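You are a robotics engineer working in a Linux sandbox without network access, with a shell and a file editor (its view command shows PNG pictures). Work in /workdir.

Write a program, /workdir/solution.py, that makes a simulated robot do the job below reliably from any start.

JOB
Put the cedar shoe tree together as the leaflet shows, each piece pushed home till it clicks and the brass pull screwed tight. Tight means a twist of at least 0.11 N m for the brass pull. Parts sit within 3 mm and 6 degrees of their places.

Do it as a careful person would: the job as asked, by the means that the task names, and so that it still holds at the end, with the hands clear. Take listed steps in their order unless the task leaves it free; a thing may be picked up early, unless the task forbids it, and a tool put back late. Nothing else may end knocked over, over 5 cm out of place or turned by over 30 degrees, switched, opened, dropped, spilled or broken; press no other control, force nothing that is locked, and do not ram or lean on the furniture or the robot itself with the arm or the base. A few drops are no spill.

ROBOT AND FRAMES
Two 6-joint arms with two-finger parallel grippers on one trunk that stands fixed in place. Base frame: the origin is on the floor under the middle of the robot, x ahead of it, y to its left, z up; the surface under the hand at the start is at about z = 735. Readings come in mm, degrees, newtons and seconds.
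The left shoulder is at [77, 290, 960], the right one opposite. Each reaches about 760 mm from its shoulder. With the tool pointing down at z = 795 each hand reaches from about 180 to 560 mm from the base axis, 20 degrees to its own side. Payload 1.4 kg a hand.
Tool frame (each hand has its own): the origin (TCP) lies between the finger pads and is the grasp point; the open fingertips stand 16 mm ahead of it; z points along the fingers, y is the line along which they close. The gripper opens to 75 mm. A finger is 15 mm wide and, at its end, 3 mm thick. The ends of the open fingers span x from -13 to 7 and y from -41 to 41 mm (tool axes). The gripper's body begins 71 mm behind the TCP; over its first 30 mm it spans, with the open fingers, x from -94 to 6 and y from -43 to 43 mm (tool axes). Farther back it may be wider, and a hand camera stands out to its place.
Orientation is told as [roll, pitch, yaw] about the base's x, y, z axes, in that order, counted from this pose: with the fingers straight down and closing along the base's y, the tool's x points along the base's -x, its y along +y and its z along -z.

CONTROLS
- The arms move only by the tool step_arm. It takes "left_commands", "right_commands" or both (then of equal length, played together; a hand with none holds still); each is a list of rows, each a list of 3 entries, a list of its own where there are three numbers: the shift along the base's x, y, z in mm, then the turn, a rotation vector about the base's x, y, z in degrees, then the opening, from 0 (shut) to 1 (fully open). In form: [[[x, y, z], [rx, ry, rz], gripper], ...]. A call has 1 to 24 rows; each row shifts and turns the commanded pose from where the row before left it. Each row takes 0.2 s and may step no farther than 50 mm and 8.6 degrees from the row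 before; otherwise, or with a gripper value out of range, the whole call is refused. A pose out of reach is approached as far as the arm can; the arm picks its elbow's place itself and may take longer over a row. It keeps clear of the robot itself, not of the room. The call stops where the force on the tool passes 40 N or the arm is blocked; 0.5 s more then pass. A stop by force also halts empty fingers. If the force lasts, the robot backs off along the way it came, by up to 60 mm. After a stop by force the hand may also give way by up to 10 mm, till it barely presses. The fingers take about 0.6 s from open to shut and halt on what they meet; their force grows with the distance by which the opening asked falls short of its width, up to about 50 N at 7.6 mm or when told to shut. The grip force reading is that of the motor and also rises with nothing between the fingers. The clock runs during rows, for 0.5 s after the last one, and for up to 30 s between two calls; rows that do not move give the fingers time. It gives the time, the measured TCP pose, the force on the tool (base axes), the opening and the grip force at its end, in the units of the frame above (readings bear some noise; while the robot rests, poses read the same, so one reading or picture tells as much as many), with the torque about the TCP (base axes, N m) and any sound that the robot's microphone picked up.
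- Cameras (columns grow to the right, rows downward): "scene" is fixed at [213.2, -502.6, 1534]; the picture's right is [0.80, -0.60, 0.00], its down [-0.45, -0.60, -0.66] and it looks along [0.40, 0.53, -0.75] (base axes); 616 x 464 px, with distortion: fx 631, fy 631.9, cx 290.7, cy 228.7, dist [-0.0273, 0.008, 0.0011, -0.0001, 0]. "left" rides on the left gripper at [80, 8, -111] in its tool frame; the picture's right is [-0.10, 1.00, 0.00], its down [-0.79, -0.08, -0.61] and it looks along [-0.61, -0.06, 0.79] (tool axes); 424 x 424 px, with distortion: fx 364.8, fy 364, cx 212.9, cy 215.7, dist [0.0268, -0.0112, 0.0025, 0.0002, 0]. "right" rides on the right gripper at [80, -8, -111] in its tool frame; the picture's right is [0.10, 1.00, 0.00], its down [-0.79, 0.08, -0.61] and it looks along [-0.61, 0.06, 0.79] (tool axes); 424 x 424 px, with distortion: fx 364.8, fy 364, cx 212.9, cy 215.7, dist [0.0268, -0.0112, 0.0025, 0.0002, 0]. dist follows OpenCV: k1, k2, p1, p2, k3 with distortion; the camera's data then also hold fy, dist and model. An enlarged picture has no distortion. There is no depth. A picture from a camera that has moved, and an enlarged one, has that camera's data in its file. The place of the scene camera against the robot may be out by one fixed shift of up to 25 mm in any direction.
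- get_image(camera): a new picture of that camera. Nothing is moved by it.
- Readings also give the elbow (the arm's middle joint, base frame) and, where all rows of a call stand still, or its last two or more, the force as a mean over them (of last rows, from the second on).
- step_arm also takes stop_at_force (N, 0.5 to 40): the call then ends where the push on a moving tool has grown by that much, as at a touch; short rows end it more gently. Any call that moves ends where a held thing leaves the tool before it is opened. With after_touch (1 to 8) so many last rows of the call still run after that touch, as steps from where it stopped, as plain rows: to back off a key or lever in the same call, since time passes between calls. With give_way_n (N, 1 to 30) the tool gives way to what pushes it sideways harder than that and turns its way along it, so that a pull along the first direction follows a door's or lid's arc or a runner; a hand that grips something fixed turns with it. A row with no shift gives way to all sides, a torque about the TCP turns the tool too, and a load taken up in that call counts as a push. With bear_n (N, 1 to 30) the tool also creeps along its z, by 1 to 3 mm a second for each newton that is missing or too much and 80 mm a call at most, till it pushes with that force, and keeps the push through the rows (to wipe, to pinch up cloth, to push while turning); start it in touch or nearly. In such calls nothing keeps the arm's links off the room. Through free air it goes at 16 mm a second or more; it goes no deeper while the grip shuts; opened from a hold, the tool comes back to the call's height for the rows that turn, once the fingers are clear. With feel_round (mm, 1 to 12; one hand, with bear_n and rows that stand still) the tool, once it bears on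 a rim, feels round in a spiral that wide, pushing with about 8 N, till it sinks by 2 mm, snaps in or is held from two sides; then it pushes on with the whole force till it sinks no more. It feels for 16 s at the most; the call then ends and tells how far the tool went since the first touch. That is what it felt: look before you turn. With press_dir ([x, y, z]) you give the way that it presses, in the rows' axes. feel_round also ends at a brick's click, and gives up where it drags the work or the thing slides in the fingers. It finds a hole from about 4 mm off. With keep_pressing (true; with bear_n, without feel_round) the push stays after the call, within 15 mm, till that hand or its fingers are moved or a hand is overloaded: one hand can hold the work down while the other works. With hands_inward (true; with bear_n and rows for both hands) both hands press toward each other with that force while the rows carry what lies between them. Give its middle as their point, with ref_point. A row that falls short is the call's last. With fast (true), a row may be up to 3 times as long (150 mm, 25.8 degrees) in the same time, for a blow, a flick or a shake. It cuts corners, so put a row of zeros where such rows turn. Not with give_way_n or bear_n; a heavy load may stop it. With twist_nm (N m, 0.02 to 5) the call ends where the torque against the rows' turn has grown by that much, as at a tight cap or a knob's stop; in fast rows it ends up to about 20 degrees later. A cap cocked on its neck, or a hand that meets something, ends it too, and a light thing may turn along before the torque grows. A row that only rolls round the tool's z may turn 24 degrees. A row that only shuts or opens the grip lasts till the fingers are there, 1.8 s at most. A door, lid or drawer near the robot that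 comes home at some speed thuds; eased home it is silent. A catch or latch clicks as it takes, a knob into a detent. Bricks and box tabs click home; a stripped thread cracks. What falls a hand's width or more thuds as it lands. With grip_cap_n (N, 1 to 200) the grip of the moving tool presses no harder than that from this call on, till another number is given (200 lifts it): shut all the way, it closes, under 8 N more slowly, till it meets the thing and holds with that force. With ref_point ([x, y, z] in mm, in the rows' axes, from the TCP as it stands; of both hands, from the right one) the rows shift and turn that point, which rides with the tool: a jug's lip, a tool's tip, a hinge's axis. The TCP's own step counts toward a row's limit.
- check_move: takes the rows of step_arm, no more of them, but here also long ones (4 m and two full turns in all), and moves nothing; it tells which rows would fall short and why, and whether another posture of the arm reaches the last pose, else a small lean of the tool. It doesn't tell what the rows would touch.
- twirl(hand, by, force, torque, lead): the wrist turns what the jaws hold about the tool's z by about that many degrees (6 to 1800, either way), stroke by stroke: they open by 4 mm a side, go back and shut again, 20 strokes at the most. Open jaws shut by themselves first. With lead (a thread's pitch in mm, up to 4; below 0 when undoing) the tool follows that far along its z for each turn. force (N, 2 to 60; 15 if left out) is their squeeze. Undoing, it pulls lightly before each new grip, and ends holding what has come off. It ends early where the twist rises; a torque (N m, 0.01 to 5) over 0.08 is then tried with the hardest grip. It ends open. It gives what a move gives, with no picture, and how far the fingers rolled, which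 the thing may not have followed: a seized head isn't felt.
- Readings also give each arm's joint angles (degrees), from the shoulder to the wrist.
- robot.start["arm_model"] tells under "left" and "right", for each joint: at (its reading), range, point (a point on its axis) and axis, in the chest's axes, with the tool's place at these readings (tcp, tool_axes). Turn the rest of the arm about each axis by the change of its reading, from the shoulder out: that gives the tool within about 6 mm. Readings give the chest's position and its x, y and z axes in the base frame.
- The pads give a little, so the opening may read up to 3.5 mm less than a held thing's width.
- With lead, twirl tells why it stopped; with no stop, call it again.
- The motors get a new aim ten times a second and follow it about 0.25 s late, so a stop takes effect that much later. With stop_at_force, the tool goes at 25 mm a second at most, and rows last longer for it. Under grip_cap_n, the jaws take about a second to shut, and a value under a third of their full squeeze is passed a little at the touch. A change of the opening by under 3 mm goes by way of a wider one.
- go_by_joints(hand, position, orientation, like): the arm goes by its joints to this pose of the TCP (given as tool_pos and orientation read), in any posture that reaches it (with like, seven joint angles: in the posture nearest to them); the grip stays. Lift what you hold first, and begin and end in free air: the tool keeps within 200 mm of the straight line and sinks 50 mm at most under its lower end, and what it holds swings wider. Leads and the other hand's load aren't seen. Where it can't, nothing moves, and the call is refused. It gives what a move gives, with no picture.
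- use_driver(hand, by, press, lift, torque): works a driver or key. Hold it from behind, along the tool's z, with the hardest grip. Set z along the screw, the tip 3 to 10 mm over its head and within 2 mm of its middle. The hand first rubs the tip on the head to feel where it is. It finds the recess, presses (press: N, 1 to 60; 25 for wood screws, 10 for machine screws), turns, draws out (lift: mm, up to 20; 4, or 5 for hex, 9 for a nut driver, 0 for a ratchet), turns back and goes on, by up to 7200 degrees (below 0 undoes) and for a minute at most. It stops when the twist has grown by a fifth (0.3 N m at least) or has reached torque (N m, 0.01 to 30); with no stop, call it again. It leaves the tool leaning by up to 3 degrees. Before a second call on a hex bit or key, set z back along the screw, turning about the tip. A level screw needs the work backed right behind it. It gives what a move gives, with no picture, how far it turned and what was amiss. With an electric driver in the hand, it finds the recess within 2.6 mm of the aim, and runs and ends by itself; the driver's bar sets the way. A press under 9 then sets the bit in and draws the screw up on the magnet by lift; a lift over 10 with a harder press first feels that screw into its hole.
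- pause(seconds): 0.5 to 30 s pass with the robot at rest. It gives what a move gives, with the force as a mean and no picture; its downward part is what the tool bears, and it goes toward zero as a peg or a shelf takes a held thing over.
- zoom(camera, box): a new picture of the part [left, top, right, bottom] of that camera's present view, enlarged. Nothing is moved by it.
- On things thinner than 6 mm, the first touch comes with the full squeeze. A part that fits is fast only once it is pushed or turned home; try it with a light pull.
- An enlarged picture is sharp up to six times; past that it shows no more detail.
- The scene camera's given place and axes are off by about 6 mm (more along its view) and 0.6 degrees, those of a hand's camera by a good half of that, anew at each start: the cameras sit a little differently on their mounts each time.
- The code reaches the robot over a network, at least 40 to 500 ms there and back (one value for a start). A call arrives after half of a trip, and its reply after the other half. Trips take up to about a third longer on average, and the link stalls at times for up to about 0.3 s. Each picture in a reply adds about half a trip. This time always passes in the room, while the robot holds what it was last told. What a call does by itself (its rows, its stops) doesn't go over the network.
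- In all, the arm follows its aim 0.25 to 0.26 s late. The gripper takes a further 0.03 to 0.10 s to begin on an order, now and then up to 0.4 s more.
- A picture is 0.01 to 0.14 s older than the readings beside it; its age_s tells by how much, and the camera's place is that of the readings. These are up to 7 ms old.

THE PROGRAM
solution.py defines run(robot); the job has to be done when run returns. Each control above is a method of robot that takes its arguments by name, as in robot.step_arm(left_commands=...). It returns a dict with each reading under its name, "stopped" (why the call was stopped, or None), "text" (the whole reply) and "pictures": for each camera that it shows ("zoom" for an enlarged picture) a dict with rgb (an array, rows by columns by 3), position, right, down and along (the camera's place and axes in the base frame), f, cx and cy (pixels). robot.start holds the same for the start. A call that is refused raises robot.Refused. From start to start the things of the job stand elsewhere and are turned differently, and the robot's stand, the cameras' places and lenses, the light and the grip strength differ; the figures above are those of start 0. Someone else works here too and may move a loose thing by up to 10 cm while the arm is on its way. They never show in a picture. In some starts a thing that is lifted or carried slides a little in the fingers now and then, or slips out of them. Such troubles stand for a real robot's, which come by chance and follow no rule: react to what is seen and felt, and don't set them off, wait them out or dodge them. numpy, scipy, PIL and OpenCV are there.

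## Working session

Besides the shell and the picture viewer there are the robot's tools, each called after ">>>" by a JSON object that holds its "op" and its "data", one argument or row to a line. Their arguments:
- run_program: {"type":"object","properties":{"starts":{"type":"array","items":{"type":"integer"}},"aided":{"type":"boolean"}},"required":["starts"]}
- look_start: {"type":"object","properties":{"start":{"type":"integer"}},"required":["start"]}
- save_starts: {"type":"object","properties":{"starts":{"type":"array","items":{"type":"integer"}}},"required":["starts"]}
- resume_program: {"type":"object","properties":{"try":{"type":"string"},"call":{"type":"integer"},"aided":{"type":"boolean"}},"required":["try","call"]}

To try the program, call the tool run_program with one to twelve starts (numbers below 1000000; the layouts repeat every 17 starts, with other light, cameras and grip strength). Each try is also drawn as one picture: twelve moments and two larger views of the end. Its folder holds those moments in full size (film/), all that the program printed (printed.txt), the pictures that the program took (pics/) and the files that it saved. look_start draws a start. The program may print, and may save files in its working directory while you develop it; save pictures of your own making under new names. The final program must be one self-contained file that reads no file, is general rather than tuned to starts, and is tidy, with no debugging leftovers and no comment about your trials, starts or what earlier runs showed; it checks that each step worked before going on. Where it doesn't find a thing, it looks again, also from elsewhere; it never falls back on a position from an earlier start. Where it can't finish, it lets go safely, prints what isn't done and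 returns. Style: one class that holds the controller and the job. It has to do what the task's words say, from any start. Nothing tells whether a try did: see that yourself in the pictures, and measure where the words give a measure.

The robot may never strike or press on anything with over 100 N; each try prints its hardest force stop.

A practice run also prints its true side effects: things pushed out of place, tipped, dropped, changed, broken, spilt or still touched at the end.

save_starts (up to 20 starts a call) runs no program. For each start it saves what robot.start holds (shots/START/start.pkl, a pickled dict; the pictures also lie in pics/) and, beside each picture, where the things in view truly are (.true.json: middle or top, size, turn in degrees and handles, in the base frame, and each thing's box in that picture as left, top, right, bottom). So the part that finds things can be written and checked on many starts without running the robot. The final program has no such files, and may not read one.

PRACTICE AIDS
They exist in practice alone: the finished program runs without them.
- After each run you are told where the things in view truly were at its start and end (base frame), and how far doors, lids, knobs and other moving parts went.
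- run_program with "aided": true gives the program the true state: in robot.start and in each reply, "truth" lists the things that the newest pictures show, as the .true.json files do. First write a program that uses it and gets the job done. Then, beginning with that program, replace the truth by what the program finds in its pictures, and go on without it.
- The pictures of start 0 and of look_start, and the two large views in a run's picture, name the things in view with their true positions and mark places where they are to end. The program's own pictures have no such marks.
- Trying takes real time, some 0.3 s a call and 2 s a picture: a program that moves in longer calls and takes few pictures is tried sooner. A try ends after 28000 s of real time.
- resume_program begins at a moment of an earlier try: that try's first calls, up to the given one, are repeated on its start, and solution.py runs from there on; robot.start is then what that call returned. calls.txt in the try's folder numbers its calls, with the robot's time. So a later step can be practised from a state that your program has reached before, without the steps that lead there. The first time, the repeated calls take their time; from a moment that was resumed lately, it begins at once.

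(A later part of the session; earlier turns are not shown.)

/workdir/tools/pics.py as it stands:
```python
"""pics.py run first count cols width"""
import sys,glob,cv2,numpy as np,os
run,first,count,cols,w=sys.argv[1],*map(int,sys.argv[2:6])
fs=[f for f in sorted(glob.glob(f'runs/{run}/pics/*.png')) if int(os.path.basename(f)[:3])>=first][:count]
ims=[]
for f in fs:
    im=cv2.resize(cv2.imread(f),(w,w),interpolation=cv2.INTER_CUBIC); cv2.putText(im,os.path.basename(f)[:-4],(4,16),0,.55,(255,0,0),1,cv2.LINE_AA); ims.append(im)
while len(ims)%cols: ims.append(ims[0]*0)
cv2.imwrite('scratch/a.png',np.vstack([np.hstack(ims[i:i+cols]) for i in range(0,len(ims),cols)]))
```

```bash
cd /workdir; cat src/04_move.py src/05_job.py
```

```text
    def look(self, arm, *wanted):
        """Takes a picture and follows all parts in it. True if the wanted ones are seen."""
        view = self.picture(arm)
        if not arm.calibrated and arm.gap > FULL_GAP - 2:
            arm.calibrated = bool(self.track(view, None, view.grippers[arm.name][:4]))
        for thing in sorted(self.things, key=lambda thing: thing.holder is not arm):
            needed, known = among(thing, wanted), thing.pose is not None
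            seen = known and self.track(view, thing, thing.pieces, needed)
            from_behind = known and inverse(self.seen_from(view, thing))[0, 3] < -60
            if not seen and thing.holes and from_behind:
                seen = self.track(view, thing, thing.holes, needed) or seen
            if not seen and (needed or (seen is False and known and not thing.holder)):
                seen = self.detect(view, thing) or seen
            if seen and among(thing, self.tubes) and thing.pose[2, 3] > TABLE + 10:
                self.beds[thing.name] = apply(thing.pose, BED)
            thing.seen = seen
        if self.camera(view)[2, 3] > TABLE + 280:
            self.map_table(view)
        return all(thing.seen for thing in wanted)

    def map_table(self, view):
        """Notes which spots of the table this picture shows, and which of them are bare."""
        points = apply(inverse(self.camera(view)), CELLS)
        pixels = project(view, points)
        shown = ((pixels > 2) & (pixels < view.size - 3)).all(1)
        known = [solid(part, pose, 8.0) for part, pose in self.solids(view)]
        shown[shown] = ~covered(points[shown], None, known)
        self.surveyed |= shown
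        self.bare |= shown & shows(view.bare, pixels)

    def see(self, arm, *wanted, dimly=()):
        """Makes sure, with a second picture if need be, that these things are in sight; of those
        that may show only dimly, that they have not gone."""
        for _ in range(2):
            self.look(arm, *wanted, *dimly)
            missing = [thing for thing in wanted if not thing.seen]
            missing += [thing for thing in dimly if thing.seen is False]
            if not missing:
                return
        raise Trouble(f"the {missing[0].name} is not where it should be")

    # ---- Moving

    def drive(self, arm, path, **options):
        """Sends an arm through commanded poses. Gives the reason if it was stopped."""
        rows = []
        for pose in path:
            start, step = arm.command, stride(arm.command, pose)
            count = 1 + int(max(np.linalg.norm(step[:3]) / 49, np.linalg.norm(step[3:]) / 8.4))
            for share in np.arange(1, count + 1) / count:
                step = stride(arm.command, between(start, pose, share))
                shift, turn = step[:3].round(1), step[3:].round(2)
                rows.append([shift.tolist(), turn.tolist(), arm.opening])
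                spot = arm.command[:3, 3] + shift
                arm.command = frame(turn=turn) @ arm.command
                arm.command[:3, 3] = spot
        for first in range(0, len(rows), 24):
            commands = {arm.name + "_commands": rows[first:first + 24]}
            try:
                reply = self.sense(self.robot.step_arm(**commands, **options))
            except self.robot.Refused as refusal:
                arm.command, arm.astray = arm.read, True
                raise Trouble(f"a move was refused ({refusal})") from refusal
            for hand in self.arms if reply["stopped"] else []:
                hand.command, hand.astray = hand.read, True
            self.check_grips()
            if "out of reach" in reply["text"]:
                arm.command, arm.astray = arm.read, True
            if reply["stopped"] or "out of reach" in reply["text"]:
                return reply["stopped"]
        return None

    def check_grips(self):
        """Fingers that have closed further show that a thing has slid in them, or out of them."""
        for thing in self.things:
            if thing.holder and thing.holder.gap < 3:
                self.forget(thing)
                raise Trouble(f"the {thing.name} has slipped out of the fingers")
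            if thing.holder and thing.holder.gap < thing.width - 3:
                thing.width = thing.holder.gap
                raise Trouble(f"the {thing.name} has slid in the fingers")

    def settle(self, arm):
        """Waits till an arm has stopped swinging."""
        for _ in range(5):
            before = arm.read
            self.drive(arm, [arm.command])
            if np.linalg.norm(stride(before, arm.read)) < 1.0:
                break

    def commands(self, arm, poses, loads=None):
        """Commands that take the tool through true poses, allowing for friction and for loads."""
        q, path = arm.q + arm.offsets, []
        for index, pose in enumerate(poses):
            before, (q, miss) = q, joints_for(arm, pose, q)
            if miss > 40:
                raise Trouble(f"the {arm.name} arm cannot go that way")
            arm.way = np.clip((q - before) / 0.04, -1, 1)
            arm.aim = q - arm.offsets + arm.sag + FRICTION * arm.way
            if loads is not None:
                force, point = loads[index]
                wrench = np.r_[np.degrees(force), np.cross(point - pose[:3, 3], force)] / 1000
                arm.aim = arm.aim + np.degrees(forward(arm, q)[1].T @ wrench / STIFFNESS)
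            count = 1 + int(np.abs(q - before)[:3].max() / 9)
            path += [forward(arm, arm.aim - (q - before) * left / count)[0]
                     for left in reversed(range(count))]
        return path

    def glide(self, arm, *goals, speed):
        """Moves through true poses, wherever that ends; speed is in mm a row."""
        stretched = joints_for(arm, goals[-1], arm.q)[0][2] < STRETCHED
        path = self.commands(arm, paced(self.tool(arm), goals, speed / (1 + stretched)))
        if stretched:
            # Spread over the time of one swing, the last step does not set the arm swinging.
            before = ([arm.command] + path)[-2]
            path[-1:] = [between(before, path[-1], share) for share in np.linspace(0.2, 1, 5)]
        stopped = self.drive(arm, path + path[-1:] * 2)
        if stopped and "left the tool" not in stopped:
            raise Trouble(f"the {arm.name} arm was stopped ({stopped})")

    def move(self, arm, *goals, speed=40.0, corrections=0, may_touch=False):
        """Moves through free air, learning by how much the arm sags. After a stop or a wide miss
        (astray), the pose that the robot aims at is taken anew from where the arm has ended up."""
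        for count in range(corrections + 3):
            self.glide(arm, *goals, speed=speed)
            if apart(self.tool(arm), goals[-1]) > 5:
                self.settle(arm)
            misses = [apart(self.tool(arm), goal) for goal in goals]
            wide, lag = misses[-1] > 6, arm.aim - arm.q - FRICTION * arm.way
            if wide and may_touch and not arm.astray:
                break
            if arm.astray or wide or np.abs(lag).max() > 3:
                arm.sag, arm.astray = arm.sag / 2, False
                arm.command = forward(arm, arm.q + arm.sag + FRICTION * arm.way)[0]
            else:
                arm.sag = arm.sag + 0.5 * np.abs(arm.way) * (lag - arm.sag)
            there = misses[-1] < 1 and np.linalg.norm(stride(self.tool(arm), goals[-1])[3:]) < 0.5
            if there or (count >= corrections and not wide) or (goals[1:] and min(misses) > 30):
                break
            goals = goals[1 + np.argmin(misses):] or goals[-1:]
        if misses[-1] > (10 if may_touch else 16):
            raise Trouble(f"the {arm.name} hand fell {misses[-1]:.0f} mm short of its goal")

    def travel(self, arm, goal, height=100.0):
        """Moves to a pose with the tool this high over the table, turning as the wrist allows."""
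        start, level = self.tool(arm), TABLE + height
        step = stride(start, goal)
        if np.linalg.norm(step[:2]) < 25 and np.abs(step[3:]).max() < 30:
            return self.move(arm, goal)
        first, last = [shifted(end, (0, 0, max(0.0, level - end[2, 3]))) for end in (start, goal)]
        return self.move(arm, *self.arc(arm, first, last), goal)

    def arc(self, arm, first, last):
        """Poses within reach along the line from one to another, turned as the joints turn them."""
        q_first = joints_for(arm, first, arm.q, LEEWAY - 3.0)[0]
        q_last = self.posture(arm, last, LEEWAY - 3.0)[0]
        route = []
        for share in np.linspace(0, 1, 2 + int(np.abs(q_last - q_first).max() / 30)):
            q = q_first + share * (q_last - q_first)
            pose = forward(arm, q)[0]
            pose[:3, 3] = between(first, last, share)[:3, 3]
            route.append(attainable(arm, pose, q))
        return route

    def set_gap(self, arm, gap, rows=1, **options):
        arm.opening = float(np.clip(gap / FULL_GAP, 0, 1))
        self.drive(arm, [arm.command] * rows, **options)

    def posture(self, arm, pose, margin=0.0):
        """The joint angles for a pose, with the elbow up, and by how much they miss it."""
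        toward = pose[:2, 3] - arm.points[0, :2]
        bearing = np.degrees(np.arctan2(toward[1], toward[0]))
        roll = (heading(pose @ DOWN) - bearing + 180) % 360 - 180
        signs = np.sign([arm.axes[0, 2], -arm.axes[5] @ arm.zero_pose[:3, 2]])
        seed = np.array([signs[0] * bearing, 40, 110, 30, 90, signs[1] * np.clip(roll, -100, 100)])
        return joints_for(arm, pose, seed, margin)

    def reachable(self, arm, pose, points=(), spare=0.0):
        """Whether the arm reaches a pose with the hand clear of the room and of these points."""
        for part in self.hand:
            x, _, z = apply(pose, part.points).T
            planes = solid(part, pose, 3.0)[1]
            if (z < np.where(x < SHELF[0], SHELF[1], TABLE + 3)).any():
                return False
            if pose[0, 2] < -0.3 and (x - LEAFLET[1] * (z - TABLE)).max() > LEAFLET[0]:
                return False
            if len(points) and (points @ planes[:, :3].T + planes[:, 3]).max(1).min() < 0:
                return False
        return self.posture(arm, pose, LEEWAY + spare + np.outer(arm.offsets, (1, -1)))[1] < 0.5

    # ---- Finding and handling parts

    def lookout(self, arm, spot, height=340.0):
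        """A pose from which the arm's camera sees a spot on the table above the fingertips."""
        toward = np.subtract(spot, arm.points[0, :2])
        bearing = np.degrees(np.arctan2(toward[1], toward[0]))
        back = max(np.linalg.norm(toward) - 190, 60)
        lean = np.degrees(np.arctan2(back, height)) - 24
        over = frame((*spot, TABLE + height), (0, 0, bearing))
        return over @ frame((-back, 0, 0), (0, -lean, 0)) @ DOWN @ frame((-80, 0, 111))

    def park(self, arm):
        goal = hand_pose((285, np.sign(arm.points[0, 1]) * 390, TABLE + 190), 0, 5)
        if np.linalg.norm(stride(self.tool(arm), goal)) > 30:
            self.travel(arm, goal, height=170)

    def survey(self, wanted, strict=True):
        """Looks over the table, from one place after another, till these things are found."""
        lost = [thing.last for thing in wanted if thing.pose is None and thing.last is not None]
        for name, spot in [("left" if y > 0 else "right", (x, y)) for x, y in lost] + LOOKOUTS:
            arm, other = self.arms if name == "left" else self.arms[::-1]
            found = all(thing.pose is not None for thing in wanted)
            if (found and arm.calibrated) or any(thing.holder is arm for thing in self.things):
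                continue
            if abs(other.read[1, 3]) < 200:
                self.park(other)
            arm.opening = 1.0
            if self.reachable(arm, self.lookout(arm, spot), spare=-5.0):
                self.travel(arm, self.lookout(arm, spot), height=170)
                self.look(arm, *wanted)
        for thing in wanted:
            if strict and thing.pose is None:
                # It may lean on something, so that its outline fits less well.
                thing.lenience = min(thing.lenience + 0.1, 0.2)
                raise Trouble(f"the {thing.name} is not to be found")

    def plan_grasp(self, arm, thing, grip, lying=None):
        """The reachable grasp nearest to the wanted one, or None: a turn of the thing's frame,
        the tool's pose in the thing's frame, and that pose squared up in the turned frame."""
        lying, points = self.where(thing) if lying is None else lying, self.obstacles(thing)
        options = [(abs(lean - grip.leans[0]) + 1.5 * abs(roll) + abs(yaw - grip.yaws[0])
                    + abs(turn - grip.turns[0]) / 12, lean, roll, yaw, turn)
                   for lean, yaw, turn in product(grip.leans, grip.yaws, grip.turns)
                   for roll in range(-grip.roll, grip.roll + 1, 4)]
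        tip, best = (*grip.tip[:2], max(grip.tip[2], TABLE + 1 - (lying @ grip.base)[2, 3])), None
        for cost, lean, roll, yaw, turn in sorted(options):
            if best and cost >= best.cost:
                break
            turn, grasp = grip.base @ frame(turn=(0, 0, turn)), hand_pose(tip, yaw, lean, roll)
            if self.approachable(arm, lying @ turn @ grasp, points):
                cost += 0.7 * max(0.0, STRETCHED - self.posture(arm, lying @ turn @ grasp)[0][2])
                if not best or cost < best.cost:
                    best = Record(cost=cost, turn=turn, pose=turn @ grasp,
                                  square=hand_pose(tip, grip.yaws[0], lean))
        return best

    def approachable(self, arm, pose, points, spare=0.0):
        return all(self.reachable(arm, end, points, spare) for end in (pose, pose @ frame(HOVER)))

    def close_in(self, arm, thing, grip):
        """Finds a thing and brings the open fingers round it, following it if it is moved."""
        vertical = self.where(thing)[2, :3]
        for count in range(5):
            if thing.pose is None:
                self.survey([thing])
            if self.where(thing)[2, :3] @ vertical < 0.85:
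                raise Trouble(f"the {thing.name} does not lie as it did")
            other = self.left if arm is self.right else self.right
            if not any(part.holder is other for part in self.things):
                self.park(other)
            grasp, planned = self.plan_grasp(arm, thing, grip), self.where(thing)
            if grasp is None:
                if not count:
                    self.forget(thing)
                raise Trouble(f"the {thing.name} is out of reach")
            arm.opening = 1.0
            for back in HOVER, (0, 0, -grip.clearance):
                self.travel(arm, self.where(thing) @ grasp.pose @ frame(back))
                if not self.look(arm, thing):
                    self.forget(thing)
                    break
                moved = twist(planned, self.where(thing))
                if (np.linalg.norm(moved[:3]) > 30 or np.linalg.norm(moved[3:]) > 10
                        or not self.reachable(arm, self.where(thing) @ grasp.pose, spare=-3.0)):
                    break
            else:
                goal = self.where(thing) @ grasp.pose
                gap = max(widest_gap(goal, self.obstacles(thing)), grip.width + 8, 30)
                arm.opening = min(grip.gap, gap) / FULL_GAP
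                self.move(arm, goal @ frame((0, 0, 5 - grip.clearance)))
                self.move(arm, goal, speed=15, corrections=2, may_touch=True)
                return grasp
        raise Trouble(f"the {thing.name} could not be kept in sight")

    def pick(self, arm, thing, grip=None):
        """Grips a thing and sees how it sits in the fingers."""
        grip = grip or thing.grip
        grasp = self.close_in(arm, thing, grip)
        lying = self.where(thing)
        thing.origin = lying @ grasp.turn
        self.set_gap(arm, 0, grip_cap_n=grip.force)
        miss = twist(thing.origin @ grasp.square, self.tool(arm))
        # The fingers square up a round thing; a block may stay as askew as it lay.
        skews = [0, 0] if thing.spin else [0, 0.5, 1]
        for skew in skews if abs(arm.gap - grip.width) < 5 else []:
            thing.holder, thing.width = arm, arm.gap
            thing.pose = inverse(nudged(grasp.square, miss * [1, 0, 1, skew, 1, skew]))
            self.doubt(thing, 1.0, 1.5, afresh=True)
            if self.look(arm, thing):
                return
        self.lay(thing, lying, 10.0, 10.0)
        self.withdraw(arm, grip.gap)
        raise Trouble(f"the {thing.name} could not be gripped")

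    def bring(self, thing, pose, **options):
        """Moves a held thing through free air, straight to a pose."""
        self.move(thing.holder, pose @ inverse(thing.pose), **options)

    def ease(self, thing, pose, speed):
        """Moves a held thing toward a pose, where it may touch something."""
        self.glide(thing.holder, pose @ inverse(thing.pose), speed=speed)

    def safe_level(self, thing, route):
        """The height at which a held thing and the hand pass over all along these poses."""
        bodies = [np.vstack([part.points for part in thing.pieces])]
        bodies += [apply(inverse(thing.pose), part.points) for part in self.hand]
        points, level = self.obstacles(thing), TABLE
        for pose in paced(route[0], route[1:], 15):
            flat = inverse(frame(pose[:3, 3], (0, 0, heading(pose))))
            spots = apply(flat, points)[:, :2]
            for body in bodies:
                corners = apply(flat @ pose, body)
                low, high = corners.min(0), corners.max(0)
                under = ((spots > low[:2] - (10, 20)) & (spots < high[:2] + (10, 20))).all(1)
                level = max(level, points[under, 2].max(initial=TABLE - 13) + 25 - low[2])
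        return level

    def carry(self, thing, pose):
        """Carries a held thing to above a pose, as low as the way allows and keeping to the
        robot's side of the table; then sees whether it has slid in the fingers."""
        start = self.where(thing)
        corner = between(start, pose, 0.5)
        if pose[0, 3] < start[0, 3]:
            corner[:2, 3] = pose[0, 3], start[1, 3]
        route = start, corner, pose
        level = max(self.safe_level(thing, route), start[2, 3], pose[2, 3] + 10)
        route = [shifted(stop, (0, 0, level - stop[2, 3])) @ inverse(thing.pose) for stop in route]
        self.move(thing.holder, *route, speed=30)
        self.see(thing.holder, thing)

    def put_down(self, thing, pose):
        arm = thing.holder
        self.carry(thing, pose)
        self.bring(thing, shifted(pose, (0, 0, 10)), speed=20)
        self.see(arm, thing)
        self.ease(thing, shifted(pose, (0, 0, -2)), speed=5)
        self.lay(thing, self.where(thing))
        self.withdraw(arm, arm.gap + 16)
        self.see(arm, thing)

    def withdraw(self, arm, gap):
        """Opens the fingers, draws them back along their length and opens them wide."""
        self.set_gap(arm, gap, rows=2)
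        self.move(arm, attainable(arm, self.tool(arm) @ frame((0, 0, -60)), arm.q), speed=15)
        arm.opening = 1.0
        self.move(arm, attainable(arm, self.tool(arm) @ frame((25, 0, -35)), arm.q))

    # ---- Room to work

    def obstacles(self, *apart_from):
        """Points on all that is known to stand on the table."""
        points = list(self.beds.values()) + [np.full((1, 3), 1e4)]
        for thing in self.things:
            if thing.pose is not None and not thing.holder and not among(thing, apart_from):
                points += [apply(thing.pose, filled(part)) for part in thing.pieces]
        return np.vstack(points)

    def clutter(self):
        """Spots of the table that have never been seen bare, though nothing known is there."""
        spots = CELLS[self.surveyed & ~self.bare]
        return spots[KDTree(self.obstacles()[:, :2]).query(spots[:, :2])[0] > 16]

    def find_site(self, thing, areas, best, swings, suits):
        """The place nearest to the best x, y and heading that has these areas free and suits."""
        points, clutter, sites = self.obstacles(thing), self.clutter(), []
        for x, y, swing in product(range(256, NEAR, 8), range(-280, 181, 20), swings):
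            site = on_table(x, y, best[2] + swing)
            free = room(site, areas, points).min()
            cost = 0.2 * abs(x - best[0]) + 0.06 * abs(y - best[1]) + 12 * abs(swing) / max(swings)
            if free > 10:
                cost += np.clip(40 - room(site, areas, clutter), 0, 40).sum() / 4
                sites.append((cost - min(free, 25), site))
        sites.sort(key=lambda entry: entry[0])
        return next((site for cost, site in sites if cost < sites[0][0] + 70 and suits(site)), None)

    def within_reach(self, works, points, spare, site):
        return all(self.reachable(getattr(self, name), site @ hand_pose(*pose), points, spare)
                   for work in works for name, *pose in work.poses)

    def stage(self, part, work):
        """Moves the toe, if need be, to a place for this work; best to one for all that follows."""
        toe, points = self.where(self.toe), self.obstacles(self.toe, part)
        if (toe[0, 3] < NEAR and room(toe, work.areas, points).min() > 0
                and (room(toe, work.areas, self.clutter()) < 10).sum() < 6
                and self.within_reach([work], points, 0.0, toe)):
            return
        self.pick(self.right, self.toe)
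        for works in [work, REAR_WORK], [work]:
            site = self.find_site(self.toe, [area for each in works for area in each.areas],
                                  (325, -80, -90), (0, -8, 8, -16, 16),
                                  partial(self.within_reach, works, points, 3.0))
            if site is not None:
                return self.put_down(self.toe, site)
        raise Trouble("there is no room to work")

    def relay(self, arm, thing, grip, tilt):
        """Lays a thing down at this tilt where it can be taken further; False if out of reach."""
        grasp, points = self.plan_grasp(arm, thing, grip), self.obstacles(thing)
        if not grasp:
            return False
        rest = rest_of(thing, thing.pose)
        laid = resting(thing.pieces, side=rest.side, tilt=tilt).pose
        after = rest_of(thing, on_table(0, 0, 0) @ laid)
        corners = apply(laid, thing.pieces[0].points)
        area = np.c_[corners.min(0) - 28, corners.max(0) + 28][:2].ravel()
        best = 400, 20, heading(thing.pose @ grasp.turn @ inverse(rest.pose))

        def suits(taker, spare, ways, site):
            lying = settled(thing, site @ laid)
            takes = (frame(turn=(0, 0, turn)) @ hand_pose(way.tip, way.yaws[0], way.leans[0])
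                     for way in ways for turn in way.turns)
            return self.approachable(arm, site @ laid @ grasp.square, points, 2.0) and any(
                self.approachable(taker, lying @ take, points, spare) for take in takes)

        sequels = [(self.left, 0.0, [thing.grip])]
        if after.tilt:
            sequels = [(arm, 5.0, [relay_grip(thing, after, *way) for way in TIPPING])]
        if after is not rest:
            sequels.append((arm, 5.0, [relay_grip(thing, after, *way) for way in SHIFTING]))
        for sequel in sequels:
            site = self.find_site(thing, [area], best, range(-120, 121, 30),
                                  partial(suits, *sequel))
            if site is not None:
                self.pick(arm, thing, grip)
                self.put_down(thing, site @ laid)
                return True
        return False

    def ready(self, thing):
        """Sees to it that a thing stands where the left hand can take it."""
        for _ in range(6):
            rest = rest_of(thing, thing.pose)
            if not rest.tilt and self.plan_grasp(self.left, thing, thing.grip):
                return
            ways = [(way, rest.tilt - TIPPED_BY) for way in TIPPING if rest.tilt]
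            ways += [(way, rest.tilt) for way in SHIFTING]
            if not any(self.relay(arm, thing, relay_grip(thing, rest, *way), tilt)
                       for way, tilt in ways for arm in self.arms[::-1]):
                break
        self.forget(thing)
        raise Trouble(f"the {thing.name} cannot be stood up within reach")
```

```bash
cd /workdir; ls runs/054_start122/pics | grep png | sed -n '60,80p' | tr '\n' ' '; python tools/pics.py 054_start122 208 12 4 380
```

```text
272_left.png 276_left.png 284_right.png 286_right.png 288_left.png 291_right.png 293_right.png 296_right.png 298_left.png 300_right.png 303_left.png 306_right.png 308_left.png 311_left.png 313_left.png 316_right.png 319_right.png 321_right.png 324_left.png 327_right.png 329_right.png 
```

View /workdir/scratch/a.png

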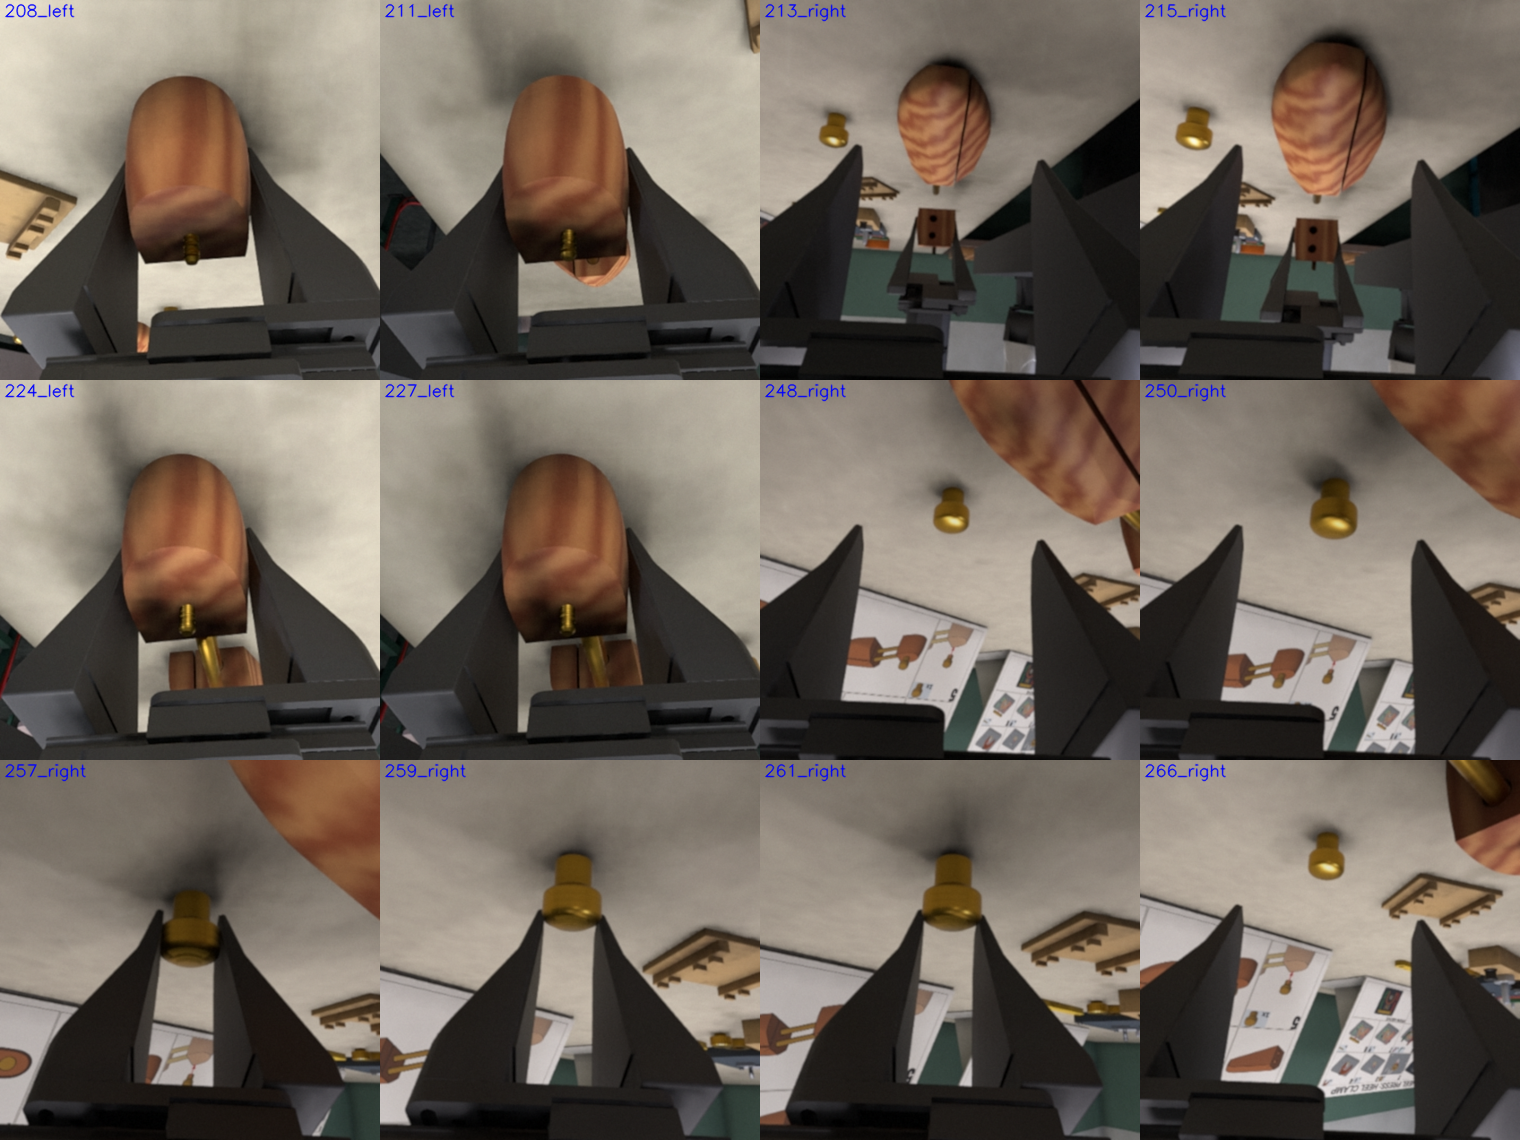

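```bash
cd /workdir; python tools/pics.py 054_start122 268 16 4 380
```

```text
(no output)
```

View /workdir/scratch/a.png

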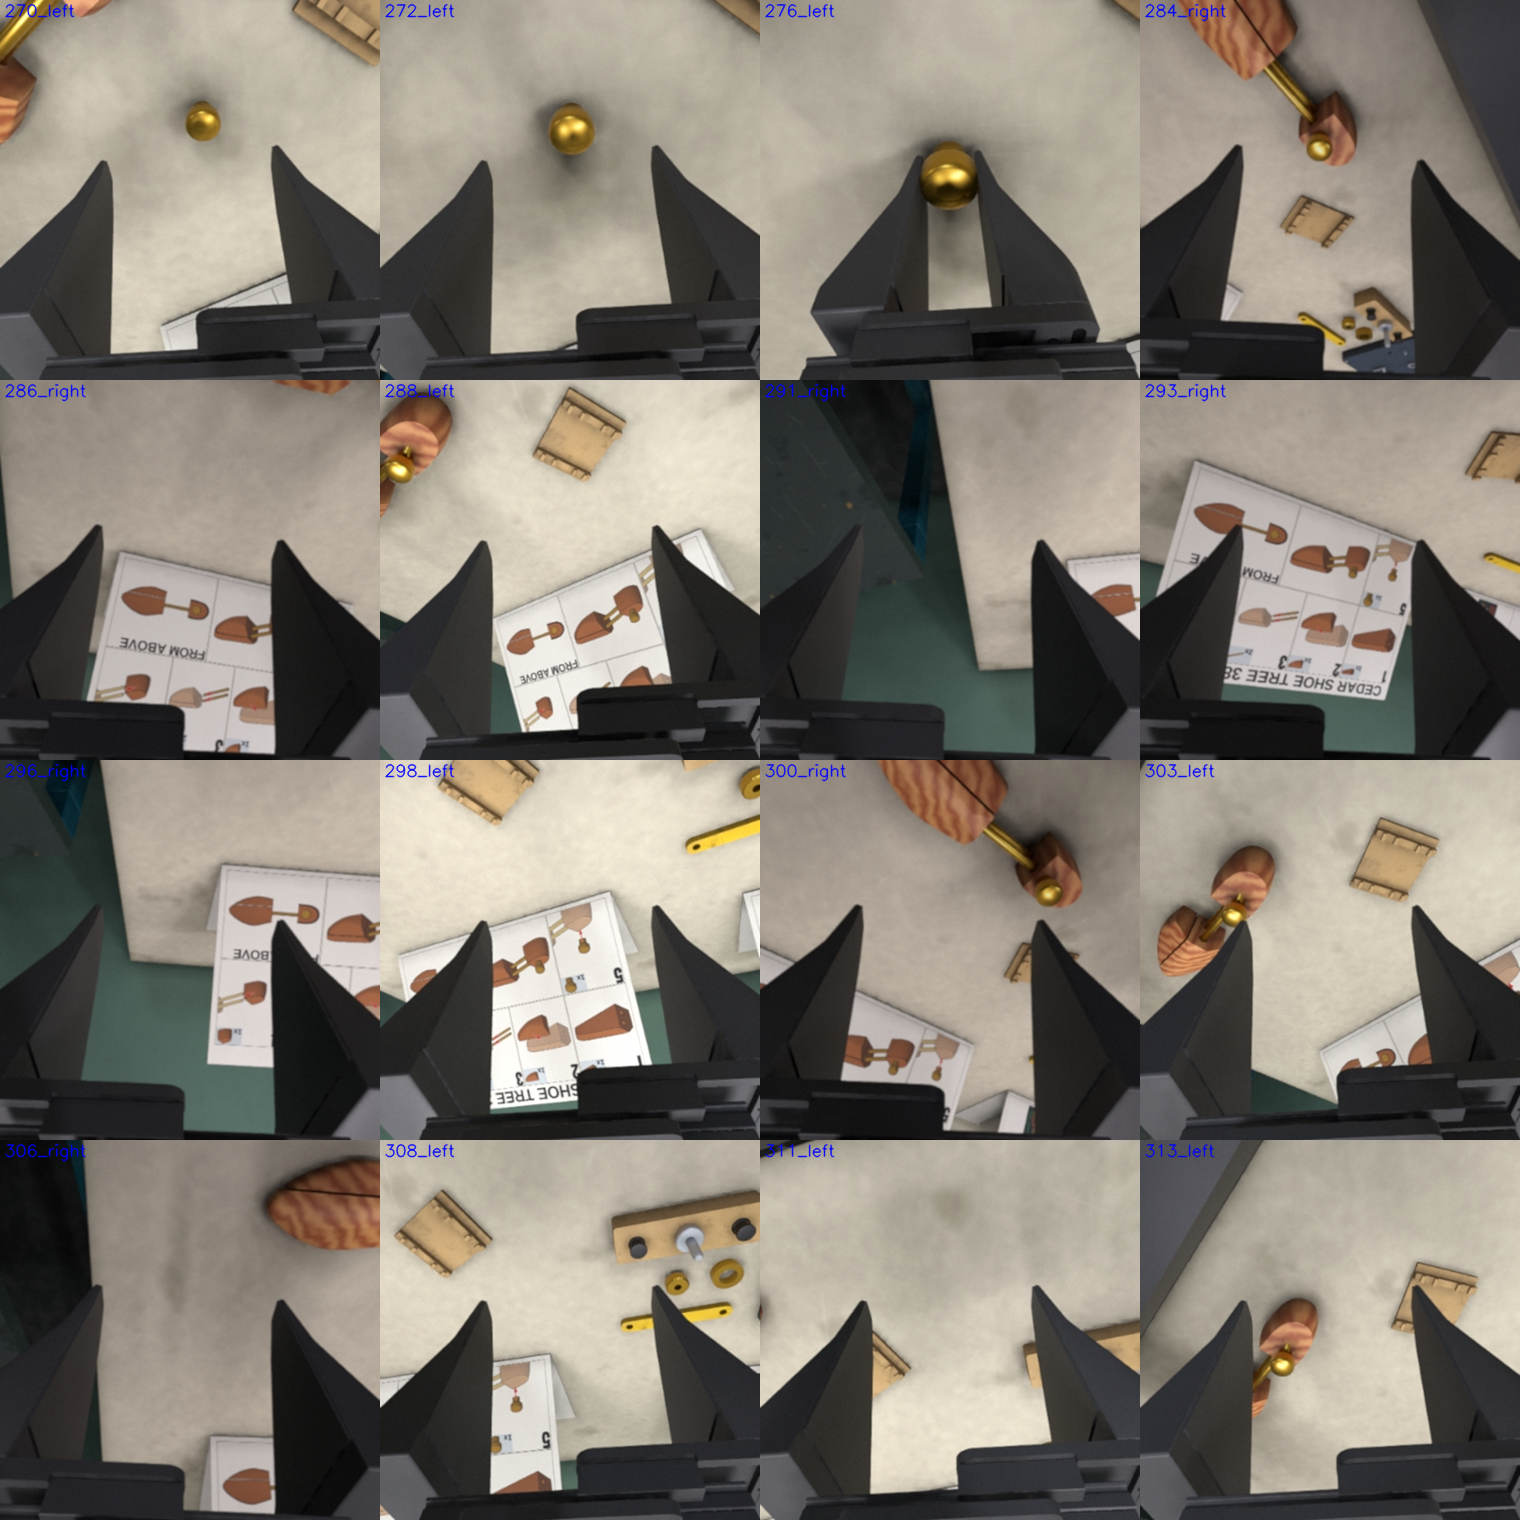

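```bash
cd /workdir; sed -n '205,335p' src/02_helpers.py; sed -n '1,135p' src/03_core.py
```

```text
        pose = pose @ joint
    pose = pose @ arm.zero_pose
    axes = np.array(axes)
    return pose, np.vstack([np.radians(np.cross(axes, pose[:3, 3] - points)).T, axes.T])


def joints_for(arm, goal, q, margin=0.0):
    """Joint angles near q that come nearest to this tool pose, and by how much they miss it."""
    weight = np.array([1, 1, 1, 4, 4, 4.0])
    low, high = (arm.limits + margin * np.array([1, -1])).T
    q = np.clip(q, low, high)
    for _ in range(40):
        pose, jacobian = forward(arm, q)
        miss = stride(pose, goal) * weight
        jacobian, damping = jacobian * weight[:, None], 0.03 + 0.005 * np.linalg.norm(miss)
        for _ in range(3):
            step = np.linalg.solve(jacobian.T @ jacobian + damping * np.eye(6), jacobian.T @ miss)
            barred = ((q <= low) & (step < 0)) | ((q >= high) & (step > 0))
            if not barred.any():
                break
            jacobian[:, barred] = 0
        if np.abs(step).max() < 0.001:
            break
        q = np.clip(q + step * min(1.0, 20 / np.abs(step).max()), low, high)
    return q, np.linalg.norm(miss)


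def attainable(arm, pose, q):
    """The nearest pose that the arm reaches from these joint angles, short of its limits."""
    return forward(arm, joints_for(arm, pose, q, LEEWAY - 3.0)[0])[0]


def camera_pose(picture):
    axes = np.transpose([picture["right"], picture["down"], picture["along"]])
    return frame(picture["position"], rotvec(axes))


def project(view, points):
    return points[:, :2] / np.maximum(points[:, 2:], 1.0) * view.focal + view.centre


def sample(image, pixels):
    return map_coordinates(image, [pixels[..., 1], pixels[..., 0]], order=1, mode="nearest")


def shows(mask, pixels):
    column, row = np.moveaxis(pixels.round().astype(int), -1, 0)
    return mask[row.clip(0, mask.shape[0] - 1), column.clip(0, mask.shape[1] - 1)]


def colour_maps(view, rgb, table):
    """Per material: a signal that falls across its edge, where it is, and where it is not."""
    red, green, blue = (rgb * table[1] / table).transpose(2, 0, 1)
    r, g, b = ((cv2.GaussianBlur(rgb, (0, 0), 0.8) + 6) / table).transpose(2, 0, 1)
    ruddy, yellow = np.log(r / g), np.log(g / b)
    view.signal = {"wood": red - green, "brass": green - 0.27 * red - 0.9 * blue,
                   "dark": -0.5 * red, "hole": -0.5 * red}
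    view.patch = {"wood": (ruddy > 0.22) & (yellow < 0.55), "brass": yellow > 0.48}
    view.inside = {"wood": view.patch["wood"], "dark": (r < 0.55) & (ruddy < 0.2), "hole": r < 0.35,
                   "brass": (yellow > 0.6) | ((b < 0.55) & (yellow > 2 * ruddy))}
    view.outside = {"wood": (ruddy < 0.12) & (yellow < 0.25), "dark": r > 0.55,
                    "brass": (yellow < 0.42) | (ruddy > 0.3), "hole": (ruddy > 0.22) & (r > 0.2)}
    view.murky = ((g < 0.36) & (ruddy < 0.15) & (yellow < 0.25)) | (r < 0.17)
    view.bare = (g > 0.36) & (np.abs(ruddy) < 0.12) & (np.abs(yellow) < 0.25)


def bare_beside(view, tube):
    """The share of bare table in what shows on both sides of a tube (camera frame)."""
    beside = apply(tube, list(product(range(-30, 31, 6), (-10, 10), [0])))
    return shows(view.bare, project(view, beside)).mean()


def outline(view, part, pose, spacing):
    """Points along a convex piece's outline (camera frame), with outward picture normals."""
    corners = apply(pose, part.points)
    corners = corners[corners[:, 2] > 12]
    if len(corners) < 4:
        return np.zeros((0, 3)), np.zeros((0, 2))
    pixels = project(view, corners)
    ring = cv2.convexHull(pixels.astype(np.float32), returnPoints=False)[:, 0]
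    after = np.roll(ring, -1)
    sides = pixels[after] - pixels[ring]
    lengths = np.linalg.norm(sides, axis=1) + 1e-9
    ends = np.r_[0, np.cumsum(lengths)]
    along = np.arange(spacing / 2, ends[-1], spacing)
    side = np.searchsorted(ends, along) - 1
    share = ((along - ends[side]) / lengths[side])[:, None]
    first, second = corners[ring[side]], corners[after[side]]
    near, far = (1 - share) / first[:, 2:], share / second[:, 2:]
    normals = sides[side][:, ::-1] * [1, -1] / lengths[side, None]
    return (first * near + second * far) / (near + far), normals


def covered(points, material, solids):
    """Which outline points lie behind a solid, or before brass, a hole or their own material."""
    hidden = np.zeros(len(points), bool)
    for kind, planes in solids:
        slope = points @ planes[:, :3].T
        cut = -planes[:, 3] / np.where(np.abs(slope) < 1e-9, 1e-9, slope)
        enter = np.where(slope < 0, cut, 0).max(1)
        leave = np.where(slope > 0, cut, np.inf).min(1)
        hidden |= (enter < leave) & ((enter < 1) | (kind in (material, "brass", "hole")))
    return hidden


def solid(part, pose, margin):
    planes = part.planes @ inverse(pose)
    planes[:, 3] -= margin
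    return part.material, planes


def glancing_rim(part, rays, outward):
    """Width of the rim in which polished brass mirrors its background and so seems to end."""
    slant = 1 - (rays @ part.axis) ** 2 / (rays ** 2).sum(1) + 1e-6
    sideways = np.clip(1 - (outward @ part.axis) ** 2 / slant, 0, 1)
    return 0.11 * (part.material == "brass") * sideways / np.maximum(slant, 0.15)


def find_edges(view, pixels, normals, material, reach):
    """Distance along each normal to the material's edge, and whether there is one."""
    steps = np.arange(-reach - 3, reach + 3.01, 0.5)
    track = pixels[:, None] + normals[:, None] * steps[None, :, None]
    fall = -gaussian_filter1d(sample(view.signal[material], track), 1.6, axis=1, order=1)
    sharp = fall - gaussian_filter1d(fall, 6.0, axis=1) > 0.3
    inside, outside = shows(view.inside[material], track), shows(view.outside[material], track)
    fitting = (inside[:, :-12] | inside[:, 2:-10]) & (outside[:, 12:] | outside[:, 10:-2])
    score = (fall * sharp)[:, 6:-6] * fitting * np.exp(-0.5 * (steps[6:-6] / reach) ** 2)
    best, index = score.argmax(1) + 6, np.arange(len(pixels))
    before, peak, after = fall[index, best - 1], fall[index, best], fall[index, best + 1]
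    fine = np.clip(0.5 * (before - after) / np.minimum(before - 2 * peak + after, -1e-9), -1, 1)
    return steps[best] + 0.5 * fine, score.max(1) > 0.5


class ShoeTreeJob:
    """The controller (sensing, seeing, moving) and the steps of the job."""

    def __init__(self, robot):
        self.robot = robot
        self.left, self.right = self.arms = [self.make_arm("left", 0), self.make_arm("right", 12)]
        along_x = frame(turn=(0, 90, 0))
        tube = [turned([(-53.5, 2.8), (-51.3, 4.5), (51.3, 4.5), (53.5, 2.8)], along_x)]
        pull = [turned([(12, 7.7), (16, 12.3), (24.3, 12.3), (27.3, 8.5), (28.7, 3)]),
                turned([(0, 7.7), (12, 7.7)])]
        stud = turned([(50, 3), (60.5, 3), (62, 1.8)], frame((-22, 0, 0)))
        self.hand = [piece([[x, y, z] for x, z in corners for y in (-half, half)], "dark")
                     for half, corners in HAND]
        self.things = []
        self.toe = self.make_thing("toe block", [carved(TOE_CORNERS)], TOE_GRIP)
        self.toe.holes = [turned([(-0.2, 4.8), (0, 4.8)], frame((0, y, z + 0.6)) @ along_x, "hole")
                          for _, y, z in TUBE_SEATS]
        self.wing = self.make_thing("side wing", [carved(WING_CORNERS)], WING_GRIP, WING_RESTS)
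        self.heel = self.make_thing("heel block", [carved(HEEL_CORNERS), stud], HEEL_GRIP,
                                    HEEL_RESTS)
        self.tubes = [self.make_thing(name, tube, TUBE_GRIP, TUBE_RESTS, spin=3)
                      for name in ("first tube", "second tube")]
        self.pull = self.make_thing("brass pull", pull, SCREW_GRIP, PULL_RESTS, spin=5)
        self.beds, self.surveyed, self.bare = {}, *np.zeros((2, len(CELLS)), bool)
        arm_spread = [1.5, 2, 2, 2.5, 2.5, 2.5, 4, 3, 5, 0.3, 0.3, 0.3]
        self.cov = np.diag(np.r_[arm_spread, arm_spread, np.zeros(6 * len(self.things))] ** 2)
        self.clicks = self.fitted = 0
        self.wing_aim = 0.8
        self.sense(robot.start)
        for arm in self.arms:
            arm.command, arm.opening = arm.read, min(1.0, arm.gap / FULL_GAP)
            arm.camera = inverse(arm.read) @ camera_pose(robot.start["pictures"][arm.name])

    def make_arm(self, name, slot):
        start = self.robot.start
        model = start["arm_model"][name]
        chest = np.eye(4)
        chest[:3, :3], chest[:3, 3] = np.transpose(start["chest axes"]), start["chest position"]
        axes = np.array(model["axis"])[JOINTS] @ chest[:3, :3].T
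        tool = Rotation.from_matrix(chest[:3, :3] @ np.transpose(model["tool_axes"]))
        return Record(name=name, slot=slot, zero=np.array(model["at"])[JOINTS],
                      limits=np.array(model["range"])[JOINTS],
                      axes=axes / np.linalg.norm(axes, axis=1)[:, None],
                      points=apply(chest, np.array(model["point"])[JOINTS]),
                      zero_pose=frame(apply(chest, model["tcp"]), tool.as_rotvec(degrees=True)),
                      offsets=np.zeros(6), mount=np.zeros(6), sag=np.zeros(6), way=np.zeros(6),
                      q=None, table_colour=None, calibrated=False, astray=False)

    def make_thing(self, name, pieces, grip, rests=({},), spin=None):
        """spin: the one of its six coordinates that its outline does not show."""
        thing = Record(name=name, pieces=pieces, grip=grip, spin=spin, holes=[], pose=None,
                       origin=None, last=None, holder=None, width=None, seen=None, lenience=0.0,
                       rests=[resting(pieces, **rest) for rest in rests],
                       slot=24 + 6 * len(self.things), middle=pieces[0].points.mean(0))
        self.things.append(thing)
        return thing

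    # ---- What is known: readings and the filter

    def sense(self, reply):
        """Takes in a reply's readings."""
        for arm in self.arms:
            turn = Rotation.from_euler("xyz", reply[arm.name + "_orientation"], degrees=True)
            pose = frame(reply[arm.name + "_tool_pos"], turn.as_rotvec(degrees=True)) @ DOWN
            self.note_pose(arm, pose, np.array(reply[arm.name + "_joint angles"])[JOINTS])
            arm.gap, arm.twist = reply[arm.name + "_finger_gap"], reply[arm.name + "_ft_torque"][2]
        self.clicks += "snap" in reply["text"] or "click" in reply["text"]
        return reply

    def note_pose(self, arm, pose, angles):
        """Notes a tool's pose as read. The joint offsets grow less sure as the arm moves."""
        q = joints_for(arm, pose, angles, -5.0)[0]
        if arm.q is not None:
            moved, index = np.abs(q - arm.q), arm.slot + np.arange(6)
            self.cov[index, index] += (0.002 * moved + 0.0008 * moved.mean()
                                       + 0.01 * np.minimum(moved, 1.0))
        arm.read, arm.q = pose, q

    def tool(self, arm, change=None):
        """The true pose of an arm's tool."""
        extra = 0 if change is None else change[arm.slot:arm.slot + 6]
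        return forward(arm, arm.q + arm.offsets + extra)[0]

    def where(self, thing, change=None):
        """The true pose of a thing in the base frame."""
        pose = thing.pose if change is None else nudged(thing.pose, change[thing.slot:][:6])
        return self.tool(thing.holder, change) @ pose if thing.holder else pose

    def camera(self, view, change=None):
        arm = view.arm
        mount = arm.mount + (0 if change is None else change[arm.slot + 6:arm.slot + 12])
        return self.tool(arm, change) @ shifted(arm.camera, mount[:3]) @ frame(turn=mount[3:])

    def seen_from(self, view, thing, change=None):
        """A thing's pose in the camera's frame; None stands for the camera's own gripper."""
        pose = self.where(thing, change) if thing else self.tool(view.arm, change)
        return inverse(self.camera(view, change)) @ pose

    def sensitivity(self, view, thing, change):
        """How that pose changes with the filter's state."""
        slots = set(range(view.arm.slot, view.arm.slot + 12))
        if thing:
            slots |= set(range(thing.slot, thing.slot + 6))
            if thing.holder:
                slots |= set(range(thing.holder.slot, thing.holder.slot + 6))
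        pose, jacobian = self.seen_from(view, thing, change), np.zeros((6, len(change)))
        for slot in slots:
            probe = change.copy()
            probe[slot] += 0.01
            jacobian[:, slot] = twist(pose, self.seen_from(view, thing, probe)) / 0.01
        return pose, jacobian

    def absorb(self, view, thing, fit):
        """Updates the filter with a fitted outline."""
        change = np.zeros(len(self.cov))
        for _ in range(3):
            pose, jacobian = self.sensitivity(view, thing, change)
            spread = jacobian @ self.cov @ jacobian.T + 0.12 ** 2 * np.eye(6)
            gain = self.cov @ jacobian.T @ np.linalg.inv(np.eye(6) + fit.weight @ spread)
            change = gain @ (fit.pull - fit.weight @ (twist(fit.pose, pose) - jacobian @ change))
        self.cov -= gain @ fit.weight @ jacobian @ self.cov
        self.cov = (self.cov + self.cov.T) / 2
        for arm in self.arms:
            arm.offsets = arm.offsets + change[arm.slot:arm.slot + 6]
            arm.mount = arm.mount + change[arm.slot + 6:arm.slot + 12]
        for other in self.things:
            if other.pose is not None:
                other.pose = nudged(other.pose, change[other.slot:other.slot + 6])

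    def doubt(self, thing, shift, turn, afresh=False):
        """Allows that a thing has moved: along the table, or between the fingers."""
        block = slice(thing.slot, thing.slot + 6)
        if afresh:
```

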